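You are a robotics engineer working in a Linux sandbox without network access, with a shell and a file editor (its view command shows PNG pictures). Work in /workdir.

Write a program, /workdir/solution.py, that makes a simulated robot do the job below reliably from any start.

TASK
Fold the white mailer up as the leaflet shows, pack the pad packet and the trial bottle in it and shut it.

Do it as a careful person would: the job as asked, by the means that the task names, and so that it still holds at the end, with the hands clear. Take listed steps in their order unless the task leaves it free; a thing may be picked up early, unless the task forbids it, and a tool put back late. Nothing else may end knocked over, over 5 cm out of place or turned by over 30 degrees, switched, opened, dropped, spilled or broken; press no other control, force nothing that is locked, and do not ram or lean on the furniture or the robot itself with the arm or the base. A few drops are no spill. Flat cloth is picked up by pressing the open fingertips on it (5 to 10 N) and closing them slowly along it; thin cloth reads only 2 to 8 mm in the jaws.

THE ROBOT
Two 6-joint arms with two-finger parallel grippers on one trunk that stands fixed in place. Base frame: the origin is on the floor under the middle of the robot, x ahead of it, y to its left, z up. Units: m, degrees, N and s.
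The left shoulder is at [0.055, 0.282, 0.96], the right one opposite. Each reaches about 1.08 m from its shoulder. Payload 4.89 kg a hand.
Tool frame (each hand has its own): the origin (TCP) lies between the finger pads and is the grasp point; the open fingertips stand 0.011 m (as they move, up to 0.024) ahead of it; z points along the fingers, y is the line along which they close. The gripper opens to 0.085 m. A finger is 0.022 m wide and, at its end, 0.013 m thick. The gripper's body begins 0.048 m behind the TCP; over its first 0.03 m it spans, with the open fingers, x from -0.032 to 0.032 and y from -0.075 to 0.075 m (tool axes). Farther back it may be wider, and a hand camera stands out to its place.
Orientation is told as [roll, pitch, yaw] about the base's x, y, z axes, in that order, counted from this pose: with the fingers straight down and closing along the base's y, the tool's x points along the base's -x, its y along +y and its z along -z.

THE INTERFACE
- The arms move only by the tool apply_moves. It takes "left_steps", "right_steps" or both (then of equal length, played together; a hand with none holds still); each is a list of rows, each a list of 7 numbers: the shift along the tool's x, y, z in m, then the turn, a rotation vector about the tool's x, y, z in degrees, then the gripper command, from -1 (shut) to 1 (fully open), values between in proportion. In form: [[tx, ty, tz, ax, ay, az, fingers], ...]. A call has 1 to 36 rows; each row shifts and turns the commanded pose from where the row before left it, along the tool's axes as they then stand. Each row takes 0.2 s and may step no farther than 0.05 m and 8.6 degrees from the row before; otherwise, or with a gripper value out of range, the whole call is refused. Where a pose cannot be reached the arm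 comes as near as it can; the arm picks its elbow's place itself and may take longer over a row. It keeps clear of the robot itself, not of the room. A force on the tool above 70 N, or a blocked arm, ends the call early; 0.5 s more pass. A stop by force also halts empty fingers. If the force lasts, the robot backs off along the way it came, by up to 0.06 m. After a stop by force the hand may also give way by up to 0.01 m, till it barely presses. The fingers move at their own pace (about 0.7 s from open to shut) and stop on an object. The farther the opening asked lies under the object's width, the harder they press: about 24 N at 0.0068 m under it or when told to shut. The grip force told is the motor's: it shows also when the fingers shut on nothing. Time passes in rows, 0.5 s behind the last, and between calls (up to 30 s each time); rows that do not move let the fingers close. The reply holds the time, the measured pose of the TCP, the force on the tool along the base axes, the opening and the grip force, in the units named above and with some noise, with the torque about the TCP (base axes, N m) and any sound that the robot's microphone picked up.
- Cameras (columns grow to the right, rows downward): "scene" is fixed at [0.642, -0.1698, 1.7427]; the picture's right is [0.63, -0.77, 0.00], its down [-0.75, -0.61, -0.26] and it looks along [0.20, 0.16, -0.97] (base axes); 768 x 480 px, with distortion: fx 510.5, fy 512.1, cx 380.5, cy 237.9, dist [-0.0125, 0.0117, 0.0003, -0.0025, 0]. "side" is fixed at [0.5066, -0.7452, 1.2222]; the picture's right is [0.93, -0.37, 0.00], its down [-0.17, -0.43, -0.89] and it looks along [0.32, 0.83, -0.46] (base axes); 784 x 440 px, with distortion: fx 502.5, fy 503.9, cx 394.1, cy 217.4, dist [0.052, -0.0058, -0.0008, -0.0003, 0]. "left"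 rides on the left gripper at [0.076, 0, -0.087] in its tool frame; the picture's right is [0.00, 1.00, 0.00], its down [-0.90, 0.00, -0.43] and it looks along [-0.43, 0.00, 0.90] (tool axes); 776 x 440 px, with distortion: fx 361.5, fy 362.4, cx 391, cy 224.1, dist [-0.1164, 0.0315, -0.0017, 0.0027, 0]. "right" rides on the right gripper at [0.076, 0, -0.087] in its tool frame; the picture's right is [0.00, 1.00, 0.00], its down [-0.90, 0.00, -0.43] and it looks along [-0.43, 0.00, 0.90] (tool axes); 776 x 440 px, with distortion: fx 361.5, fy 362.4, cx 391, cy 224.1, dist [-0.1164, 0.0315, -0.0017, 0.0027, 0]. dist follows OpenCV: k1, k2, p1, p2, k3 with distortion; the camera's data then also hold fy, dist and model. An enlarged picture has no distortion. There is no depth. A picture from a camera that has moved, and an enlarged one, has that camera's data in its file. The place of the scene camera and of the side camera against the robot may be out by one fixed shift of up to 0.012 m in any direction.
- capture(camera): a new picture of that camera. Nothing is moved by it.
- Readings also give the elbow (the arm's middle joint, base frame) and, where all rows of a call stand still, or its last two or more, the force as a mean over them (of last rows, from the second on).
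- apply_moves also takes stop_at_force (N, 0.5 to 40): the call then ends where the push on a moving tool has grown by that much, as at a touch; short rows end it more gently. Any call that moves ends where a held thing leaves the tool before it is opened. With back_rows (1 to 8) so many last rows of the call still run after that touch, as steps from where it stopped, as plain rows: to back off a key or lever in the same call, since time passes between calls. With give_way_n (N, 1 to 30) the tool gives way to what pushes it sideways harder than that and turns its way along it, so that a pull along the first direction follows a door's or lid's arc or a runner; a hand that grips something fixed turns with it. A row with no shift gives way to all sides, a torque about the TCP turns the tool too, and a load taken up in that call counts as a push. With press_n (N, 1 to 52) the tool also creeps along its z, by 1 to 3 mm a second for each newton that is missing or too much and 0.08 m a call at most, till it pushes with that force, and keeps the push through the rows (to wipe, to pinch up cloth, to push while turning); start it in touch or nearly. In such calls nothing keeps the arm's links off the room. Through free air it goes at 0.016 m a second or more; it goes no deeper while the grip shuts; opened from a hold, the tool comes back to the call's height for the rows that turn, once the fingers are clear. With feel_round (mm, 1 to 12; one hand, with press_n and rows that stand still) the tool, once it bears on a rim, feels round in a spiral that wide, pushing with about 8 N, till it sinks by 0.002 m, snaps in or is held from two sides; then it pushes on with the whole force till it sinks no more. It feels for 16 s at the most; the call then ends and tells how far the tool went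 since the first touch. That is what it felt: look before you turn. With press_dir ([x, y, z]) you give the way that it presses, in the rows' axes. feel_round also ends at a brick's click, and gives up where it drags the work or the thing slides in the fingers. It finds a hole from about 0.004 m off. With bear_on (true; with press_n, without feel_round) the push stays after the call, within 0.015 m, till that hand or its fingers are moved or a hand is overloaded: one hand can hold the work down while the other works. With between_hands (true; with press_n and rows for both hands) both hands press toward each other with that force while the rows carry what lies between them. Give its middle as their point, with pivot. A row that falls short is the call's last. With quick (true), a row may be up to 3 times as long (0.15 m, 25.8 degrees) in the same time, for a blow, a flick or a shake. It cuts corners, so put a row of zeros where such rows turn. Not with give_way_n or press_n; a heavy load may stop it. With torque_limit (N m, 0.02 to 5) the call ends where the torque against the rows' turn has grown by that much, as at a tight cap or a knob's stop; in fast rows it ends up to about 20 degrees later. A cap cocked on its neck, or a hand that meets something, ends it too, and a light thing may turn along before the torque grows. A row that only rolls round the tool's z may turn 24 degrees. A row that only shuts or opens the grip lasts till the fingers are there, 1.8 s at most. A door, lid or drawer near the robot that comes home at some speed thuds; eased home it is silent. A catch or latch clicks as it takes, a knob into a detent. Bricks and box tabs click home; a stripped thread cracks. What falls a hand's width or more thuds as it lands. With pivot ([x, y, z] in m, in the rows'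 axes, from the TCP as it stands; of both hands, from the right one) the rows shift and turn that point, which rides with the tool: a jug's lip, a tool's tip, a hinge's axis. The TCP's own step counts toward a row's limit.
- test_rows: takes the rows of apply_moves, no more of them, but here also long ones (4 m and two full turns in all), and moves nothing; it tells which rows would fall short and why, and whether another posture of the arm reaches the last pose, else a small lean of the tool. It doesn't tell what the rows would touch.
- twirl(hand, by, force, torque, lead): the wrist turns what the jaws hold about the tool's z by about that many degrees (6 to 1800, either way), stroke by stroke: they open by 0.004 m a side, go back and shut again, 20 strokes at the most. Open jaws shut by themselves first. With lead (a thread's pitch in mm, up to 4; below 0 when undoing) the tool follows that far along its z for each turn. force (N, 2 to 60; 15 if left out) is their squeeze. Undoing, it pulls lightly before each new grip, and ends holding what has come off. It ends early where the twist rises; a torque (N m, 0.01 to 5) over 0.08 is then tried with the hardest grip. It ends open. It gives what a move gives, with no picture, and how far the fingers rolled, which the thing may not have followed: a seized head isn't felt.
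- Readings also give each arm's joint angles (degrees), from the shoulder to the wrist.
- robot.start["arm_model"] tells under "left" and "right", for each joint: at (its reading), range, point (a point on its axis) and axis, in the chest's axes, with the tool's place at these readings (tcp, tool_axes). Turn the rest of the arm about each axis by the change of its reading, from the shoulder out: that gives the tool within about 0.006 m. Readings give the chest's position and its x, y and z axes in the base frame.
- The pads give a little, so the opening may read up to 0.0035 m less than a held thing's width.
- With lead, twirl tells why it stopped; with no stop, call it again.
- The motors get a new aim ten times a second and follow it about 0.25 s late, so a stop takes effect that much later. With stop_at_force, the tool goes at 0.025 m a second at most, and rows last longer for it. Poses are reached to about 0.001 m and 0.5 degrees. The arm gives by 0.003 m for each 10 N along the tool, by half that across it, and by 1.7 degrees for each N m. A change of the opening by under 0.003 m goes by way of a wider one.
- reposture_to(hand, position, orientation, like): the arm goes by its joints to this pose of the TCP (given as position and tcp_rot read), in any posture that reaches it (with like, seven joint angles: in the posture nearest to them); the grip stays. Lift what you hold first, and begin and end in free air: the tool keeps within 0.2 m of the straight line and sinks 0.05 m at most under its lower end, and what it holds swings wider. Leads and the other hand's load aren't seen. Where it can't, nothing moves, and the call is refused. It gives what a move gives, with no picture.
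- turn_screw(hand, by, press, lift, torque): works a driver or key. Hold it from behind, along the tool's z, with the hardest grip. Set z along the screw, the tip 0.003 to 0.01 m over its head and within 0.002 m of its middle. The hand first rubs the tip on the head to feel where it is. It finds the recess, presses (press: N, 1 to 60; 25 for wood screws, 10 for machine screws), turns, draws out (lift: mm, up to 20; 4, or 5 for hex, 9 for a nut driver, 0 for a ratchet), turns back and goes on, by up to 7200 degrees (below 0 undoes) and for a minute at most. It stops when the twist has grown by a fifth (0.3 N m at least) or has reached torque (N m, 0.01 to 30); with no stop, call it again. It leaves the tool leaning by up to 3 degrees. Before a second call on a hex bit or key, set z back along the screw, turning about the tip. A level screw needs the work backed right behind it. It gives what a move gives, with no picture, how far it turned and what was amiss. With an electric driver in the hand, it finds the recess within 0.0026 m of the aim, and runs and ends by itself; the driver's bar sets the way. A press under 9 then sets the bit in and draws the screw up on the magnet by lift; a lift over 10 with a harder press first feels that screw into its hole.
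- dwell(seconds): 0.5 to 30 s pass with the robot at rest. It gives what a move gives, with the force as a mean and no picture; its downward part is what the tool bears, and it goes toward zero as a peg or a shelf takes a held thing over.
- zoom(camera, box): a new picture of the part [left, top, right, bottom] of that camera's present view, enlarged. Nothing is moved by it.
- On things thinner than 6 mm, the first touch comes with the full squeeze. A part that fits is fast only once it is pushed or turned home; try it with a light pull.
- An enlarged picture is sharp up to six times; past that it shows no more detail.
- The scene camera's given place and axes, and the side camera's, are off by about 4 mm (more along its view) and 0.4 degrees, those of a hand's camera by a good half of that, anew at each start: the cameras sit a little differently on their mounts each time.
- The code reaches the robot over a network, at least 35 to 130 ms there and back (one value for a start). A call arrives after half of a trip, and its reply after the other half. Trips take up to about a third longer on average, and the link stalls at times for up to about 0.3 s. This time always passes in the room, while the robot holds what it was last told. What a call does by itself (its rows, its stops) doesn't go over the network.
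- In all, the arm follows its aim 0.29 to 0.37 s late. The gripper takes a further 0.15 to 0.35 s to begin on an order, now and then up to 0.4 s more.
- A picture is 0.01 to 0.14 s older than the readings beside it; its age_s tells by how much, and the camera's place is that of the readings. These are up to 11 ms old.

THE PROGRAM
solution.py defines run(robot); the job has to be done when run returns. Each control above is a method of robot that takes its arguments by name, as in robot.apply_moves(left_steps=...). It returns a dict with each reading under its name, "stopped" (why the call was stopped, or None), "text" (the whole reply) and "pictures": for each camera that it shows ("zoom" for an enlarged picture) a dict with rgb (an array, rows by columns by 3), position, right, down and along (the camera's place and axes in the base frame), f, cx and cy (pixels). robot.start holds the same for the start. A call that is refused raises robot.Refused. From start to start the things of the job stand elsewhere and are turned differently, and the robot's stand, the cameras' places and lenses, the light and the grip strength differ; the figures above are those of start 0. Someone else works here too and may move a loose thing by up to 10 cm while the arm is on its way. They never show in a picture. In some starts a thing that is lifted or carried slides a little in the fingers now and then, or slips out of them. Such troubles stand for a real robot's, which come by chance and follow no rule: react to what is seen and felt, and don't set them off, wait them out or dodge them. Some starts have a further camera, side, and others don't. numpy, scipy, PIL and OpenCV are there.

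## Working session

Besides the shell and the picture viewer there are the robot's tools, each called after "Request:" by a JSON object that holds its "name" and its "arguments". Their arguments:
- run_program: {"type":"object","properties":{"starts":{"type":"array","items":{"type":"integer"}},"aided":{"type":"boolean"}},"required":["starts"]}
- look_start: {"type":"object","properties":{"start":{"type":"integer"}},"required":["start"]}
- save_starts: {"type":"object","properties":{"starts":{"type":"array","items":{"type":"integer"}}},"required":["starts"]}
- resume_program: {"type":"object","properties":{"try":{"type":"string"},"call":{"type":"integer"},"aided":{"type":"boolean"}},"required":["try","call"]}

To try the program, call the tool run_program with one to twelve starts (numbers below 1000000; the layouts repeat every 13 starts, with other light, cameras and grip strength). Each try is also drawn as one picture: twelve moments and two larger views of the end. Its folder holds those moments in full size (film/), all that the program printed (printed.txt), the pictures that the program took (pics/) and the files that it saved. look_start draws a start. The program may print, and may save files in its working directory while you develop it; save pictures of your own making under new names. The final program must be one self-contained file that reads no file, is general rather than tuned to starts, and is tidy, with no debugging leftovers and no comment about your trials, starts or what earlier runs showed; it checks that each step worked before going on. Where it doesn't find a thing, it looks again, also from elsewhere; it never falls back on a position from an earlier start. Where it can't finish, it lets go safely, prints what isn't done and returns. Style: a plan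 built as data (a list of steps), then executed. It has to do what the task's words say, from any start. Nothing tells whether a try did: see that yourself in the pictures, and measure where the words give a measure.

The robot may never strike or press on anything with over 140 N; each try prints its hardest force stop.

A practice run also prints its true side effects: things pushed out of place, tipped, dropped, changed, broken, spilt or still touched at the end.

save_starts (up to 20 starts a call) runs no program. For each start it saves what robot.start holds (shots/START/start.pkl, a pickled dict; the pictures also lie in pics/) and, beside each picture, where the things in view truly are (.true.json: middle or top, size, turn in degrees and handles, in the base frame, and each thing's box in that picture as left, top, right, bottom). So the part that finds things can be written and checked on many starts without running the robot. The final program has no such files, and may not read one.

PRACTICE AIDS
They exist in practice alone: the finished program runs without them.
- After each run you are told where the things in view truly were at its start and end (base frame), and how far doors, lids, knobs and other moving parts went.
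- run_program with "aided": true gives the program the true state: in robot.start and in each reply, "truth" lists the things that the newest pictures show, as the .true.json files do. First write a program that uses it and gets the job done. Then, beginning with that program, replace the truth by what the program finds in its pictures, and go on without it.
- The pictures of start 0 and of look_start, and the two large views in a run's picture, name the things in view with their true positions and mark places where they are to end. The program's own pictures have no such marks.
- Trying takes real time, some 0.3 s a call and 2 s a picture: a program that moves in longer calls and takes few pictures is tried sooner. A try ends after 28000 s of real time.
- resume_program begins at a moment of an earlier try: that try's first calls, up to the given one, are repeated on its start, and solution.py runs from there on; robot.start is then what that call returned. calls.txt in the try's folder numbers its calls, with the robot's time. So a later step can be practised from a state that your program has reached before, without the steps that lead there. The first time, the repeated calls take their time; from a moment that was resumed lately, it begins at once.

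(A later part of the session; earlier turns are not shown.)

```bash
cd /workdir && cat src/a_base.py src/b_vision.py
```

```text
"""Fold a mailer from its flat blank, pack two things in it and shut it.

Lengths are in mm and angles in degrees. Moves at the mailer are given in its own
frame: u to its right, v from the front wall toward the lid, z up from the table.
"""
import re
from collections import namedtuple

import cv2
import numpy as np
from scipy.optimize import least_squares
from scipy.spatial.transform import Rotation

SIDE = {"left": -1, "right": 1}
OTHER = {"left": "right", "right": "left"}
UP = np.array([0.0, 0.0, 1.0])


class Trouble(Exception):
    """A step did not come out as it should."""


# ---------------------------------------------------------------- geometry

def vec(*values):
    return np.array(values, float)


def cos(angle):
    return np.cos(np.radians(angle))


def sin(angle):
    return np.sin(np.radians(angle))


def unit(vector):
    return np.asarray(vector, float) / np.linalg.norm(vector)


def turn(axis, angle):
    return Rotation.from_rotvec(unit(axis) * np.radians(angle)).as_matrix()


def wrap(angle):
    return (angle + 180) % 360 - 180


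def span(first, last, step):
    """Evenly spaced values from first to last, at most step apart."""
    return np.linspace(first, last, int(np.ceil(abs(last - first) / step)) + 1)


def fingertip_lead(width):
    """How far the fingertips stand ahead of the TCP; the fingers swing on links."""
    return np.sqrt(57.5 ** 2 - (width / 2 - 5.7) ** 2) - 33


class Pose(namedtuple("Pose", "point axes width")):
    """A hand's TCP, its tool axes (columns) and its opening."""

    def moved(self, shift):
        return self._replace(point=self.point + shift)

    def raised(self, height):
        return self.moved(UP * height)

    def backed(self, distance):
        return self.moved(-self.axes[:, 2] * distance)

    def opened(self, width):
        return self._replace(width=width)

    def swung(self, pivot, rotation):
        return Pose(pivot + rotation @ (self.point - pivot), rotation @ self.axes, self.width)


class Frame:
    """A frame placed in the base frame; it lies level until it is swung."""

    def __init__(self, x, y, z, yaw):
        self.origin, self.yaw, self.axes = vec(x, y, z), yaw, turn(UP, yaw)

    def swung(self, pivot, rotation):
        frame = Frame(*(pivot + rotation @ (self.origin - pivot)), self.yaw)
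        frame.axes = rotation @ self.axes
        return frame

    def point(self, local):
        return self.origin + np.asarray(local, float) @ self.axes.T

    def local(self, point):
        return (point - self.origin) @ self.axes

    def way(self, *local):
        return self.axes @ vec(*local)

    def pose(self, tip, along=(0, 0, -1), camera=(0, -1, 0), width=0, offset=(0, 0, 0)):
        """The pose with the fingertips' middle (plus offset, in tool axes) at tip."""
        z = unit(along)
        y = unit(np.cross(z, camera))
        axes = self.axes @ np.column_stack([np.cross(y, z), y, z])
        return Pose(self.point(tip) - axes @ (UP * fingertip_lead(width) + offset), axes, width)


# ---------------------------------------------------------------- the mailer

CARD = 1.5
HALF_WIDTH, HALF_DEPTH, WALL_HEIGHT, LID_DEPTH = 85.5, 53.5, 63.9, 104.8
FRONT_HALF, LID_HALF = 83.4, 77.5
BALANCE_POINT = vec(0, 56, 0)
GOODS = {"pad packet": (80, 55), "trial bottle": (95, 46)}
GOODS_HEIGHT = 20

Panel = namedtuple("Panel", "parent hinge axis outline")


def oblong(u0, u1, v0, v1):
    return [(u0, v0), (u1, v0), (u1, v1), (u0, v1)]


def arc(u, v, radius, first, last):
    return [(u + radius * cos(a), v + radius * sin(a)) for a in span(first, last, 22.5)]


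def blank_panels():
    """The panels of the flat blank, each after the one it hangs on."""
    ear = [(83.4, 55), (129, 55), (133, 59), (133, 100), (108, 113.7), (83.4, 115.5)]
    wing = [(77.5, 120), (88, 121.5), (98, 126), (108, 133), (121, 147), (133.3, 163),
            (133.3, 197.5), (77.5, 217)]
    inner = [(154.8, 51.5), (216.5, 48.2), (216.5, 38), (217.9, 37.9), (217.9, 19.1), (216.5, 19)]
    front = [(83.4, -117.2), (83.4, -53.5), (-83.4, -53.5), (-83.4, -117.2)] + arc(0, -117.2, 10.5, 180, 0)
    flap = [(-73.3, 222.2), (73.3, 222.2)] + arc(51.3, 258.5, 22, 0, 90) + arc(-51.3, 258.5, 22, 90, 180)
    panels = {
        "base": Panel(None, None, None, oblong(-85.5, 85.5, -53.5, 53.5)),
        "front wall": Panel("base", (0, -53.5, 0), (-1, 0, 0), front),
        "back wall": Panel("base", (0, 53.5, 0), (1, 0, 0), oblong(-83.4, 83.4, 53.5, 117.4)),
        "lid": Panel("back wall", (0, 117.4, 0), (1, 0, 0), oblong(-77.5, 77.5, 117.4, 222.2)),
        "flap": Panel("lid", (0, 222.2, 0), (1, 0, 0), flap),
    }
    for side, s in SIDE.items():
        for name, parent, outline in (
                ("front ear", "front wall", [(u, -v) for u, v in ear]),
                ("back ear", "back wall", ear),
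                ("wing", "lid", wing),
                ("outer wall", "base", oblong(85.5, 149.9, -54.3, 54.3)),
                ("wall top", f"{side} outer wall", oblong(149.9, 154.8, -52, 52)),
                ("inner wall", f"{side} wall top", inner + [(u, -v) for u, v in inner[::-1]])):
            panels[f"{side} {name}"] = Panel(
                parent, (s * outline[0][0], 0, 0), (0, -s, 0), [(s * u, v) for u, v in outline])
    return panels


def rim_of(outline, spacing=4):
    """Points along an outline, and the outward normal at each."""
    corners = np.array([(u, v, 0.0) for u, v in outline])
    if cv2.contourArea(corners[:, :2].astype(np.float32), True) < 0:
        corners = corners[::-1]
    points, normals = [], []
    for a, b in zip(corners, np.roll(corners, -1, 0)):
        count = int(np.ceil(np.linalg.norm(b - a) / spacing))
        points += [a + (b - a) * (i + 0.5) / count for i in range(count)]
        normals += [unit(np.cross(b - a, UP))] * count
    return np.array(points), np.array(normals)


PANELS = blank_panels()
RIMS = {name: rim_of(panel.outline) for name, panel in PANELS.items()}


def frame_of(state):
    return Frame(state["x"], state["y"], state["z"], state["yaw"])


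def shift_between(a, b):
    """How far a side wall's crease lies apart in two states, at most."""
    creases = [(-HALF_WIDTH, 0, 0), (HALF_WIDTH, 0, 0)]
    return np.linalg.norm(frame_of(a).point(creases) - frame_of(b).point(creases), axis=1).max()


def place_panels(state):
    """Each panel's (rotation, shift) for a state: the mailer's place and its hinge angles."""
    frame = frame_of(state)
    placed = {"base": (frame.axes, frame.point(UP * CARD / 2))}
    for name, panel in PANELS.items():
        if panel.parent:
            axes, shift = placed[panel.parent]
            if state.get(name):
                fold = turn(panel.axis, state[name])
                axes, shift = axes @ fold, shift + axes @ (panel.hinge - fold @ panel.hinge)
            placed[name] = axes, shift
    return placed


# ---------------------------------------------------------------- seeing

TABLE_GUESS = 740
MAP_CORNER, MAP_CELL, MAP_SHAPE = vec(300, -760), 2, (520, 760)


class Picture:
    """A camera picture, with maps of what looks like the table and what like paper."""

    def __init__(self, camera, data):
        self.camera, self.data = camera, data
        self.place = np.array(data["position"]) * 1000
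        self.axes = np.array([data["right"], data["down"], data["along"]], float)
        rgb = cv2.GaussianBlur(np.asarray(data["rgb"], np.float32), (0, 0), 0.7)
        warmth = np.log((rgb[..., 0] + 2) / (rgb[..., 2] + 2))
        lit = rgb[..., 0] > 60
        brown = np.clip((warmth - np.percentile(warmth[lit], 92) + 0.5) / 0.3, 0, 1)
        self.brown = (brown * (rgb[..., 0] > 35)).astype(np.float32)
        self.light = rgb[..., 2] / np.median(rgb[..., 2][self.brown > 0.9])
        self.paper = (1 - self.brown) * np.clip((self.light - 1) / 0.6, 0, 1)
        self.backdrop = np.maximum(lit, brown * (rgb[..., 0] > 15)).astype(np.float32)

    def project(self, points, state):
        """Pixels of base-frame points; the state holds each camera's mounting error."""
        error = vec(*(state.get((self.camera, i), 0) for i in range(6)))
        local = (points - self.place) @ self.axes.T - error[:3]
        local = local - np.cross(np.radians(error[3:]), local)
        depth = np.maximum(local[..., 2], 1)
        x, y = np.clip(local[..., 0] / depth, -2, 2), np.clip(local[..., 1] / depth, -2, 2)
        k1, k2, p1, p2, k3 = self.data.get("dist", np.zeros(5))
        r = x * x + y * y
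        bend = 1 + r * (k1 + r * (k2 + r * k3))
        x, y = (x * bend + 2 * p1 * x * y + p2 * (r + 2 * x * x),
                y * bend + p1 * (r + 2 * y * y) + 2 * p2 * x * y)
        return np.stack([self.data["cx"] + self.data["f"] * x,
                         self.data["cy"] + self.data.get("fy", self.data["f"]) * y], -1)

    def scale(self, points):
        """Pixels per mm at these points."""
        return self.data["f"] / np.linalg.norm(points - self.place, axis=-1)

    def shows(self, pixels, margin=4):
        return ((pixels > margin) & (pixels < vec(*self.light.shape[::-1]) - 1 - margin)).all(-1)

    @staticmethod
    def sample(layer, pixels):
        grid = pixels.reshape(len(pixels), -1, 2).astype(np.float32)
        return cv2.remap(layer, grid, None, cv2.INTER_LINEAR).reshape(pixels.shape[:-1])

    def from_above(self, layer, height, state):
        """A layer laid out on a level map at that height; rows run along x, columns along y."""
        cells = MAP_CORNER + np.moveaxis(np.indices(MAP_SHAPE), 0, -1) * MAP_CELL
        return self.sample(layer, self.project(np.dstack([cells, np.full(MAP_SHAPE, height)]), state))

    def find_steps(self, layer, pixels, normals, reach):
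        """Along each normal, where the layer drops most steeply, and by how much."""
        offsets = np.arange(-np.ceil(reach) - 2, np.ceil(reach) + 2.1, 0.5)
        profile = self.sample(layer, pixels[:, None] + normals[:, None] * offsets[:, None])
        drop = profile[:, :-4] - profile[:, 4:]
        best = drop[:, 1:-1].argmax(1) + 1
        before, peak, after = (drop[np.arange(len(best)), best + i] for i in (-1, 0, 1))
        finer = np.clip((after - before) / np.maximum(4 * peak - 2 * before - 2 * after, 1e-6), -0.5, 0.5)
        return pixels + normals * (offsets[best + 2] + finer / 2)[:, None], peak


def rim_points(picture, placed):
    """The rims of all panels, on the faces that the camera sees, and their outward normals."""
    points, normals = [], []
    for name, (axes, shift) in placed.items():
        face = axes[:, 2] * np.sign((picture.place - shift) @ axes[:, 2]) * CARD / 2
        points.append(RIMS[name][0] @ axes.T + shift + face)
        normals.append(RIMS[name][1] @ axes.T)
    return np.concatenate(points), np.concatenate(normals)


RIM_OWNER = np.concatenate([[name] * len(RIMS[name][0]) for name in PANELS])


def fill_panels(shape, pixels):
    """A mask of the panels, given the pixel of each rim point."""
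    mask = np.zeros(shape, np.float32)
    for name in PANELS:
        cv2.fillPoly(mask, [np.round(pixels[RIM_OWNER == name] * 8).astype(np.int32)], 1, shift=3)
    return mask


def silhouette(picture, state):
    return fill_panels(picture.light.shape, picture.project(rim_points(picture, place_panels(state))[0], state))


def match_outline(picture, state, reach):
    """Pair the mailer's expected silhouette with paper edges within reach (mm).

    Gives the rim points' indices, the edges' pixels and normals, and which of them were found.
    """
    points, outward = rim_points(picture, place_panels(state))
    pixels = picture.project(points, state)
    tangent = np.concatenate([np.gradient(pixels[RIM_OWNER == name], axis=0) for name in PANELS])
    normals = tangent[:, ::-1] * (1, -1) / (np.linalg.norm(tangent, axis=1)[:, None] + 1e-9)
    normals *= np.sign(((picture.project(points + outward, state) - pixels) * normals).sum(1))[:, None]
    cover = fill_panels(picture.light.shape, pixels)
    index = np.flatnonzero(picture.shows(pixels, 8)
                           & (picture.sample(cover, pixels + 3 * normals) < 0.01)
                           & (picture.sample(cover, pixels + 6 * normals) < 0.01)
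                           & (picture.sample(cover, pixels - 3 * normals) > 0.99))
    if not len(index):
        return index, np.zeros((0, 2)), np.zeros((0, 2)), np.zeros(0, bool)
    normals = normals[index]
    edges, drop = picture.find_steps(
        picture.light, pixels[index], normals, max(2, reach * np.median(picture.scale(points[index]))))
    inside, outside = edges - 3 * normals, edges + 4 * normals
    found = ((drop > 0.15) & picture.shows(edges) & (picture.sample(picture.backdrop, outside) > 0.8)
             & (picture.sample(picture.brown, inside) < 0.6) & (picture.sample(picture.light, inside) > 0.8))
    return index, edges, normals, found


def fit_mailer(pictures, state, spread, reaches=(10, 5, 2.5, 1.5)):
    """Fit the state's entries named in spread (their expected errors) to the pictures.

    Gives the new state and the share of the expected silhouette that the pictures bear out.
    """
    prior, sigma = vec(*(state.get(key, 0) for key in spread)), vec(*spread.values())
    values = prior

    def misses(values):
        trial = {**state, **dict(zip(spread, values))}
        placed = place_panels(trial)
        return np.concatenate([
            ((picture.project(rim_points(picture, placed)[0][index], trial) - edges) * normals).sum(1)[found]
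            for picture, (index, edges, normals, found) in zip(pictures, matches)])

    for reach in reaches:
        matches = [match_outline(picture, state, reach) for picture in pictures]
        soft = 0.3 + reach / 5
        for _ in range(3):
            miss = misses(values)
            slope = np.column_stack([misses(values + step) - miss for step in np.diag(sigma) * 0.01]) * 100
            weighted = slope.T / (1 + (miss / soft) ** 2)
            values = values - sigma * np.linalg.solve(
                weighted @ slope + np.eye(len(sigma)), weighted @ miss + (values - prior) / sigma)
        state = {**state, **dict(zip(spread, values))}
    expected = sum(len(match[0]) for match in matches)
    return state, (abs(misses(values)) < 1.5).sum() / max(expected, 60)


def search_mailer(picture, state, yaws):
    """The place and the yaw at which the mailer's silhouette fits the paper in a picture best."""
    cell, radius, border = 2 * MAP_CELL, 70, 24
    evidence = np.pad(picture.from_above(picture.paper - picture.brown, state["z"], state)[::2, ::2], border)
    best = (-np.inf,)
    for yaw in yaws:
        trial = {**state, "yaw": yaw}
        middle = frame_of(trial).point(BALANCE_POINT)
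        points = rim_points(picture, place_panels(trial))[0] - picture.place
        cast = picture.place + points * (middle[2] - picture.place[2]) / points[:, 2:]
        shape = fill_panels((2 * radius + 1,) * 2, (cast - middle)[:, 1::-1] / cell + radius)
        ring = cv2.dilate(shape, np.ones((11, 11))) - shape
        score = cv2.matchTemplate(evidence, shape / shape.sum() - ring / ring.sum(), cv2.TM_CCORR)
        spot = MAP_CORNER + (vec(*np.unravel_index(score.argmax(), score.shape)) + radius - border) * cell
        best = max(best, (score.max(), yaw, *(spot - middle[:2] + (state["x"], state["y"]))))
    return {**state, "yaw": best[1], "x": best[2], "y": best[3]}


def paper_share(picture, state, angles, edge):
    """How much of the table (beyond x = edge) paper hides where panels would stick out at these hinge angles."""
    extra = silhouette(picture, {**state, **angles}) > cv2.dilate(silhouette(picture, state), np.ones((7, 7)))
    beyond = int((edge - MAP_CORNER[0]) / MAP_CELL) + 5
    paper, table = (picture.from_above(layer * extra, state["z"], state)[beyond:].sum()
                    for layer in (picture.paper, picture.brown))
    return paper / max(paper + table, 1)


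def detail_inside(picture, state, hand):
    """How much fine detail shows in that hand's half of the open box. Its bare floor has next to none."""
    spots = [(SIDE[hand] * u, v, GOODS_HEIGHT) for u in span(12, 60, 2) for v in span(-36, 36, 2)]
    detail = abs(picture.light / cv2.GaussianBlur(picture.light + 1e-3, (0, 0), 4) - 1)
    return picture.sample(detail, picture.project(frame_of(state).point(spots), state)).mean()


def find_edge(pictures, state):
    """The table's front edge: its x at y = 0 and its slant. None if too little of it shows."""
    steps = 0
    for picture in pictures:
        behind, before = (cv2.blur(picture.from_above(layer, state["z"], state), (1, 5))
                          for layer in (picture.brown, 1 - picture.brown))
        steps = steps + np.roll(behind, -3, 0) * np.roll(before, 3, 0)
    best = (0,)
    for slant in span(-8, 8, 0.5):
        slope = np.tan(np.radians(slant))
        shear = np.array([[1, 0, 0], [slope, 1, slope * MAP_CORNER[1] / MAP_CELL]])
        lengths = cv2.warpAffine(steps, shear, MAP_SHAPE[::-1]).sum(1) * MAP_CELL
        best = max(best, (lengths.max(), MAP_CORNER[0] + lengths.argmax() * MAP_CELL, slant))
    return best[1:] if best[0] > 250 else None


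def find_goods(picture, state):
    """The things to be packed that lie free on the table, by name, each as a frame with u along it."""
    height = state["z"] + GOODS_HEIGHT / 2
    known = np.maximum(picture.brown, cv2.dilate(silhouette(picture, state), np.ones((5, 5))))
    table = picture.from_above(known, height, state)
    things = cv2.morphologyEx((table < 0.5).astype(np.uint8), cv2.MORPH_OPEN, np.ones((3, 3)))
    found = {}
    for contour in cv2.findContours(things, cv2.RETR_LIST, cv2.CHAIN_APPROX_NONE)[0]:
        cells = contour[:, 0, ::-1]
        if not 2500 < cv2.contourArea(contour) * MAP_CELL ** 2 < 9000 or cv2.contourArea(contour, True) > 0:
            continue
        points = np.column_stack([MAP_CORNER + cells * MAP_CELL, np.full(len(cells), height)])
        _, (a, b), yaw = cv2.minAreaRect(points[:, :2].astype(np.float32))
        frame = Frame(0, 0, state["z"], yaw if a > b else yaw + 90)
        bounds = np.percentile(frame.local(points), (3, 97), axis=0)
        sight = bounds - frame.local(picture.place)
        bounds += vec(1, -1)[:, None] * (abs(sight / sight[:, 2:]) * GOODS_HEIGHT * 0.35 - MAP_CELL / 2)
        middle, size = frame.point(bounds.mean(0)), (bounds[1] - bounds[0])[:2]
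        misfit, name = min((np.linalg.norm(size - wanted), name) for name, wanted in GOODS.items())
        if misfit < found.get(name, (14,))[0]:
            found[name] = misfit, Frame(*middle[:2], state["z"], frame.yaw)
    return {name: frame for name, (_, frame) in found.items()}
```

```bash
cd /workdir && cat src/c_arms.py src/d_align.py
```

```text
# ---------------------------------------------------------------- the arms

FINGERS_DOWN = np.diag([-1.0, 1.0, -1.0])
FULL_OPENING = 85
ROWS_PER_CALL = 36
STIFFNESS = 2.7  # N per mm that an arm gives


def untwisted(along):
    """The tool axes that result from leaning the fingers from straight down to this direction."""
    lean = np.arccos(np.clip(-along[2], -1, 1))
    return Rotation.from_rotvec(np.cross(-UP, along) / np.sinc(lean / np.pi)).as_matrix() @ FINGERS_DOWN


def twist_of(hand, axes):
    """The tool's twist about its fingers, counted within the range of the last joint."""
    x, y, _ = untwisted(axes[:, 2]).T @ axes[:, 0]
    middle = -35 * SIDE[hand]
    return middle + wrap(np.degrees(np.arctan2(y, x)) - middle)


def rotation_between(a, b):
    return np.degrees(Rotation.from_matrix(a.T @ b).as_rotvec())


def between(hand, a, b, step, bend):
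    """Poses from a to b, at most step and bend apart."""
    count = max(1, int(np.ceil(np.linalg.norm(b.point - a.point) / step)))
    twists = twist_of(hand, a.axes), twist_of(hand, b.axes)
    while True:
        shares = np.linspace(0, 1, count + 1)
        axes = [untwisted(unit((1 - k) * a.axes[:, 2] + k * b.axes[:, 2]))
                @ turn(UP, np.interp(k, (0, 1), twists)) for k in shares]
        widest = max(np.linalg.norm(rotation_between(*pair)) for pair in zip(axes, axes[1:]))
        if widest <= bend:
            return [Pose(a.point + k * (b.point - a.point), r, b.width) for k, r in zip(shares, axes)][1:]
        count = int(np.ceil(count * widest / bend))


def from_shoulder(hand, points):
    """The level way to points from the axis of that arm's first joint."""
    return (points - vec(60, -420 * SIDE[hand], 0)) * (1, 1, 0)


def reach_of(hand, points):
    return np.linalg.norm(from_shoulder(hand, points), axis=-1)


class Arms:
    """Moves the hands through poses and keeps the latest readings."""

    def __init__(self, robot):
        self.robot, self.reading, self.heard = robot, robot.start, ""
        self.aim = {hand: self.measured(hand) for hand in SIDE}
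        self.aim_weight = dict.fromkeys(SIDE, 50)

    def measured(self, hand):
        turned = Rotation.from_euler("xyz", self.reading[f"{hand}_tcp_rot"], degrees=True)
        return Pose(vec(*self.reading[f"{hand}_position"]) * 1000, turned.as_matrix() @ FINGERS_DOWN,
                    self.width(hand))

    def width(self, hand):
        return self.reading[f"{hand}_width"] * 1000

    def force(self, hand):
        return vec(*self.reading[f"{hand}_ft_force"])

    def wait(self, seconds):
        self.reading = self.robot.dwell(seconds=seconds)

    def capture(self, *cameras):
        return [Picture(camera, self.robot.capture(camera=camera)["pictures"][camera]) for camera in cameras]

    def move(self, hand, *poses, **options):
        return self.together({hand: poses}, **options)

    def together(self, routes, step=45, bend=8, **options):
        """Move each hand through its poses, all at once. Tell whether a touch ended the move."""
        paths = {}
        for hand, poses in routes.items():
            paths[hand] = [self.aim[hand]]
            for pose in poses:
                paths[hand] += between(hand, paths[hand][-1], pose, step, bend)
        length = max(map(len, paths.values()), default=0)
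        paths = {hand: path[1:] + path[-1:] * (length - len(path)) for hand, path in paths.items()}
        for first in range(0, length - 1, ROWS_PER_CALL):
            stop = self.send({hand: path[first:first + ROWS_PER_CALL] for hand, path in paths.items()}, options)
            if stop and "held thing" in stop:
                row = first + int(re.search(r"row (\d+)", stop).group(1)) - 1
                return self.together({hand: path[row:] for hand, path in paths.items()}, step, bend, **options)
            if stop and "stop_at_force" not in options:
                raise Trouble(f"a move was stopped: {stop}")
            if stop:
                return True
        return False

    def send(self, paths, options):
        """One call of apply_moves; gives the reason if it was stopped."""
        rows = {f"{hand}_steps": [
            [*map(float, (b.point - a.point) @ a.axes / 1000), *map(float, rotation_between(a.axes, b.axes)),
             float(np.clip(2 * b.width / FULL_OPENING - 1, -1, 1))]
            for a, b in zip([self.aim[hand]] + path, path)] for hand, path in paths.items()}
        self.reading = reply = self.robot.apply_moves(**rows, **options)
        self.heard += reply.get("heard") or ""
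        short = any("out of reach" in key for key in reply)
        for hand, path in paths.items():
            self.track(hand, path[-1], short or reply["stopped"] or "press_n" in options)
        if short:
            raise Trouble("a pose is out of reach")
        return reply["stopped"]

    def track(self, hand, aim, interrupted):
        """Keep up with the commanded pose. After an interruption it is averaged anew from readings."""
        if interrupted:
            self.aim_weight[hand] = 0
        if interrupted or np.linalg.norm(self.force(hand)) < 2.5:
            self.aim_weight[hand] += 1
            measured, gain = self.measured(hand), 1 / self.aim_weight[hand]
            nudge = Rotation.from_rotvec(np.radians(rotation_between(aim.axes, measured.axes)) * gain)
            aim = Pose(aim.point + (measured.point - aim.point) * gain, aim.axes @ nudge.as_matrix(), aim.width)
        self.aim[hand] = aim

    def grip(self, hand, width):
        """Set the opening and let the fingers get there."""
        self.move(hand, *[self.aim[hand].opened(width)] * 3)
        return self.width(hand)


# ---------------------------------------------------------------- laying the blank ready

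WORK_DEPTH = 64


def pressing_spots():
    """Points (u, v, 0) well inside the blank."""
    card = np.zeros((600, 600), np.uint8)
    for panel in PANELS.values():
        cv2.fillPoly(card, [np.round(np.array(panel.outline)[:, ::-1] + 300).astype(np.int32)], 1)
    room = cv2.distanceTransform(cv2.morphologyEx(card, cv2.MORPH_CLOSE, np.ones((3, 3))), cv2.DIST_L2, 5)
    return np.array([(u, v, 0) for u in range(-175, 176, 25) for v in range(-80, 246, 25)
                     if room[u + 300, v + 300] > 28])


def plan_drag(blank, bench, obstacles):
    """Plan one drag of the blank toward the bench's frame, by a fingertip of each hand pressed on it.

    Gives the two fingertips' paths as complex numbers in the bench's frame, or None.
    """
    def flat(points):
        local = bench.local(points)
        return local[..., 0] + 1j * local[..., 1]

    def reachable(hand, points):
        reach = reach_of(hand, bench.point(np.stack([points.real, points.imag, 0 * points.real], -1)))
        return ((reach < 890) & (points.imag > 25 - WORK_DEPTH)).all(0)

    middle = flat(blank.point(BALANCE_POINT))
    spots = flat(blank.point(pressing_spots())) - middle
    rim = flat(blank.point(np.concatenate([points[::4] for points, _ in RIMS.values()]))) - middle
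    whole_turn, whole_shift = wrap(bench.yaw - blank.yaw), BALANCE_POINT[1] * 1j - middle
    turns = {np.clip(whole_turn, -limit, limit) for limit in (90, 75, 60, 45, 30, 15, 0)}
    choices = [(angle, whole_shift * share) for angle in turns for share in (1, 0.6, 0.3, 0)]
    for angle, shift in sorted(choices, key=lambda choice: -2 * abs(choice[0]) - abs(choice[1]))[:-1]:
        shares = np.linspace(0, 1, 2 + int(abs(angle) / 6 + abs(shift) / 25))[:, None]
        spin, place = np.exp(1j * np.radians(angle) * shares), middle + shift * shares
        swept, paths = place + spin * rim, place + spin * spots
        gaps = [abs(swept - flat(obstacle)).min(1) for obstacle in obstacles] + [490 - WORK_DEPTH - swept.imag.max(1)]
        if any(gap.min() < min(70, gap[0] - 1) for gap in gaps):
            continue
        left, right = paths[:, reachable("left", paths), None], paths[:, None, reachable("right", paths)]
        slant = abs(np.angle(right - left, deg=True)).max(0)
        apart = abs(right - left)[0]
        cost = abs((left + right)[0] / 2 - middle) + abs(apart - 230) / 2 + slant
        cost[(slant > 48) | (apart < 200)] = np.inf
        if np.isfinite(cost).any():
            i, j = np.unravel_index(cost.argmin(), cost.shape)
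            return left[:, i, 0], right[:, 0, j]
    return None
```

```bash
cd /workdir && cat src/e_poses.py src/g_plan.py
```

```text
# ---------------------------------------------------------------- poses at the mailer

RIDGE = 6.5
LID_HALFWAY, LID_AJAR = 45, 27


def outward(hand):
    return SIDE[hand], 0, 0


def watch_pose(box, hand, v=0):
    """Above and beside the mailer, from where the hand's camera shows all of it."""
    return box.pose((SIDE[hand] * 185, v, 245), camera=outward(hand), width=FULL_OPENING)


def front_wall_pose(box, hand, roll=0, elevation=90, u=52):
    """Pinching the front wall, with the base rolled up about its back crease."""
    s = SIDE[hand]
    crease = vec(s * u, HALF_DEPTH * (1 - 2 * cos(roll)), CARD / 2 + 2 * HALF_DEPTH * sin(roll))
    wall = vec(0, -cos(elevation), sin(elevation))
    return box.pose(crease + 30 * wall, -wall * cos(20) - vec(s * sin(20), 0, 0), outward(hand))


def back_ear_pose(box, hand, angle):
    """A fingertip low behind a back ear folded by angle, the hand leaning clear of the lid."""
    def by_angle(*values):
        return np.interp(angle, (0, 60, 100, 160), values)

    s, twist = SIDE[hand], by_angle(0, 25, 70, 90)
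    ear, behind = vec(s * cos(angle), -sin(angle), 0), vec(s * sin(angle), cos(angle), 0)
    tip = (vec(s * FRONT_HALF, HALF_DEPTH, by_angle(16, 14, 10, 7))
           + by_angle(40, 38, 35, 33) * ear + by_angle(14, 14, 13, 12) * behind)
    along = -s * by_angle(0.85, 0.8, 0.45, 0.2), by_angle(0, 0.05, 0.25, 0.36), -1
    return box.pose(tip, along, (s * cos(twist), -sin(twist), 0))


def front_ear_pose(box, hand, angle):
    """A fingertip behind a front ear folded by angle."""
    s = SIDE[hand]
    ear, behind = vec(s * cos(angle), sin(angle), 0), vec(s * sin(angle), -cos(angle), 0)
    room = CARD / 2 + 11 * abs(behind[1]) + 13 * abs(behind[0])
    return box.pose(vec(s * FRONT_HALF, -HALF_DEPTH, 22) + 33 * ear + room * behind, (-s * 0.15, 0, -1))


def standing_lid_pose(box, hand, angle, u):
    """A fingertip behind the wing of a lid that stands in line with the back wall at angle."""
    s = SIDE[hand]
    return box.pose((s * u, HALF_DEPTH + 125 * cos(angle) + 9, 125 * sin(angle)), (-s * 1.2, -0.1, -1), outward(hand))


def inner_finger_pose(box, hand, u, z, lean, width, v=-4, pitch=0):
    """At a side wall, by the tip of the finger nearer the middle; the hand leans outward."""
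    s = SIDE[hand]
    across = vec(s * cos(lean), 0, -sin(lean))
    return box.pose(vec(s * u, v, z) + across * width / 2, (-s * sin(lean), pitch, -cos(lean)), width=width)


def outer_finger_pose(box, hand, z, lean, width):
    """At a side wall, with the outer finger's tip on the upright wall's face."""
    return inner_finger_pose(box, hand, 86.3 - width * cos(lean), z + width * sin(lean), lean, width)


def astride_pose(box, hand, u, z, lean):
    """At a side wall: the inner fingertip at u and z, the outer one keeping the wall upright."""
    return inner_finger_pose(box, hand, u, z, lean, (86.3 - u) / cos(lean))


class Lid:
    """The lid raised by angle from shut, on a back wall that is folded up by wall."""

    def __init__(self, box, angle, wall):
        self.box, self.angle = box, angle
        self.hinge = vec(0, HALF_DEPTH + WALL_HEIGHT * cos(wall), CARD / 2 + WALL_HEIGHT * sin(wall))
        self.along, self.inward = vec(0, -cos(angle), sin(angle)), vec(0, -sin(angle), -cos(angle))

    def point(self, u, along, inward=0):
        return self.hinge + vec(u, 0, 0) + along * self.along + inward * self.inward

    def wing_pose(self, hand, fold, lever=30, along=72):
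        """A fingertip on the outside of a wing folded by that angle."""
        s = SIDE[hand]
        wing = vec(s * cos(fold), 0, 0) + sin(fold) * self.inward
        outside = vec(s * sin(fold), 0, 0) - cos(fold) * self.inward
        room = CARD / 2 + np.interp(fold, (0, 45, 90, 130), (13, 7, 2, 5))
        tip = self.point(s * LID_HALF, along) + lever * wing + room * outside - 6 * UP
        return self.box.pose(tip, (-s * cos(20), 0, -sin(20)), UP)

    def pinch_pose(self, hand, width=5.5, u=56, along=55, gap=0):
        """The jaws round the lid's side, one pad at gap from its outer face."""
        side = vec(*outward(hand))
        across = sin(3) * side + cos(3) * self.inward
        fingers = cos(35) * (sin(3) * self.inward - cos(3) * side) - sin(35) * self.along
        tip = self.point(SIDE[hand] * u, along, -CARD / 2 - gap) + across * width / 2
        return self.box.pose(tip, fingers, self.along, width)

    def flap_pose(self, hand, fold):
        """A fingertip's rounded corner on the outside of the flap folded by that angle."""
        slope, lean = self.angle - fold, np.interp(fold, (0, 40), (0, 30))
        flap, outside = vec(0, -cos(slope), sin(slope)), vec(0, sin(slope), cos(slope))
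        tip = self.point(SIDE[hand] * 10, LID_DEPTH) + 27 * flap + (5 + CARD / 2) * outside
        return self.box.pose(tip, (0, sin(lean), -cos(lean)), offset=(np.interp(fold, (0, 40), (6, -6)), 0, -5))

    def press_pose(self, hand):
        """A fingertip's rounded corner on top of the lid."""
        return self.box.pose(self.point(SIDE[hand] * 5, 85, -5 - CARD / 2), offset=(6, 0, -5))


# ---------------------------------------------------------------- the plan

PLAN = [
    ("find the blank and the table's edge", Job.survey),
    ("calibrate the cameras", Job.calibrate),
    *[(f"put the {name} out of the way", Job.put_aside, name) for name in GOODS],
    ("lay the blank ready and grasp its front wall", Job.pinch_front_wall),
    ("raise the front and back walls", Job.raise_walls),
    ("fold the left back ear in", Job.fold_back_ear, "left"),
    ("fold the left front ear in", Job.fold_front_ear, "left"),
    ("draw the box to the table's edge", Job.slide_box, "right", TIPPING_DEPTH),
    ("fold and lock the left side wall", Job.fold_side, "left"),
    ("change hands", Job.hand_over, "right"),
    ("fold the right back ear in", Job.fold_back_ear, "right"),
    ("fold the right front ear in", Job.fold_front_ear, "right"),
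    ("fold and lock the right side wall", Job.fold_side, "right"),
    ("slide the box onto the table", Job.slide_box, "left", STANDING_DEPTH),
    ("let go of the box", Job.let_go, "left"),
    *[(f"pack the {name}", Job.pack, name) for name in GOODS],
    ("steady the box", Job.steady_box),
    ("take hold of the lid", Job.take_lid),
    ("tuck the wings in", Job.tuck_wings),
    ("tuck the flap in", Job.tuck_flap),
    ("press the lid shut", Job.press_lid),
    ("square the box up", Job.square_up),
    ("take the hands away", Job.withdraw),
]


def run(robot):
    job = Job(robot)
    for number, (task, step, *arguments) in enumerate(PLAN):
        try:
            step(job, *arguments)
        except (Trouble, robot.Refused) as trouble:
            print(f"Could not {task}: {trouble}.")
            print("Not done:", "; ".join(entry[0] for entry in PLAN[number:]))
            try:
                job.give_up()
            except (Trouble, robot.Refused) as trouble:
                print(f"Could not take the hands away: {trouble}.")
            return
    print("The mailer is folded, packed and shut.")
```

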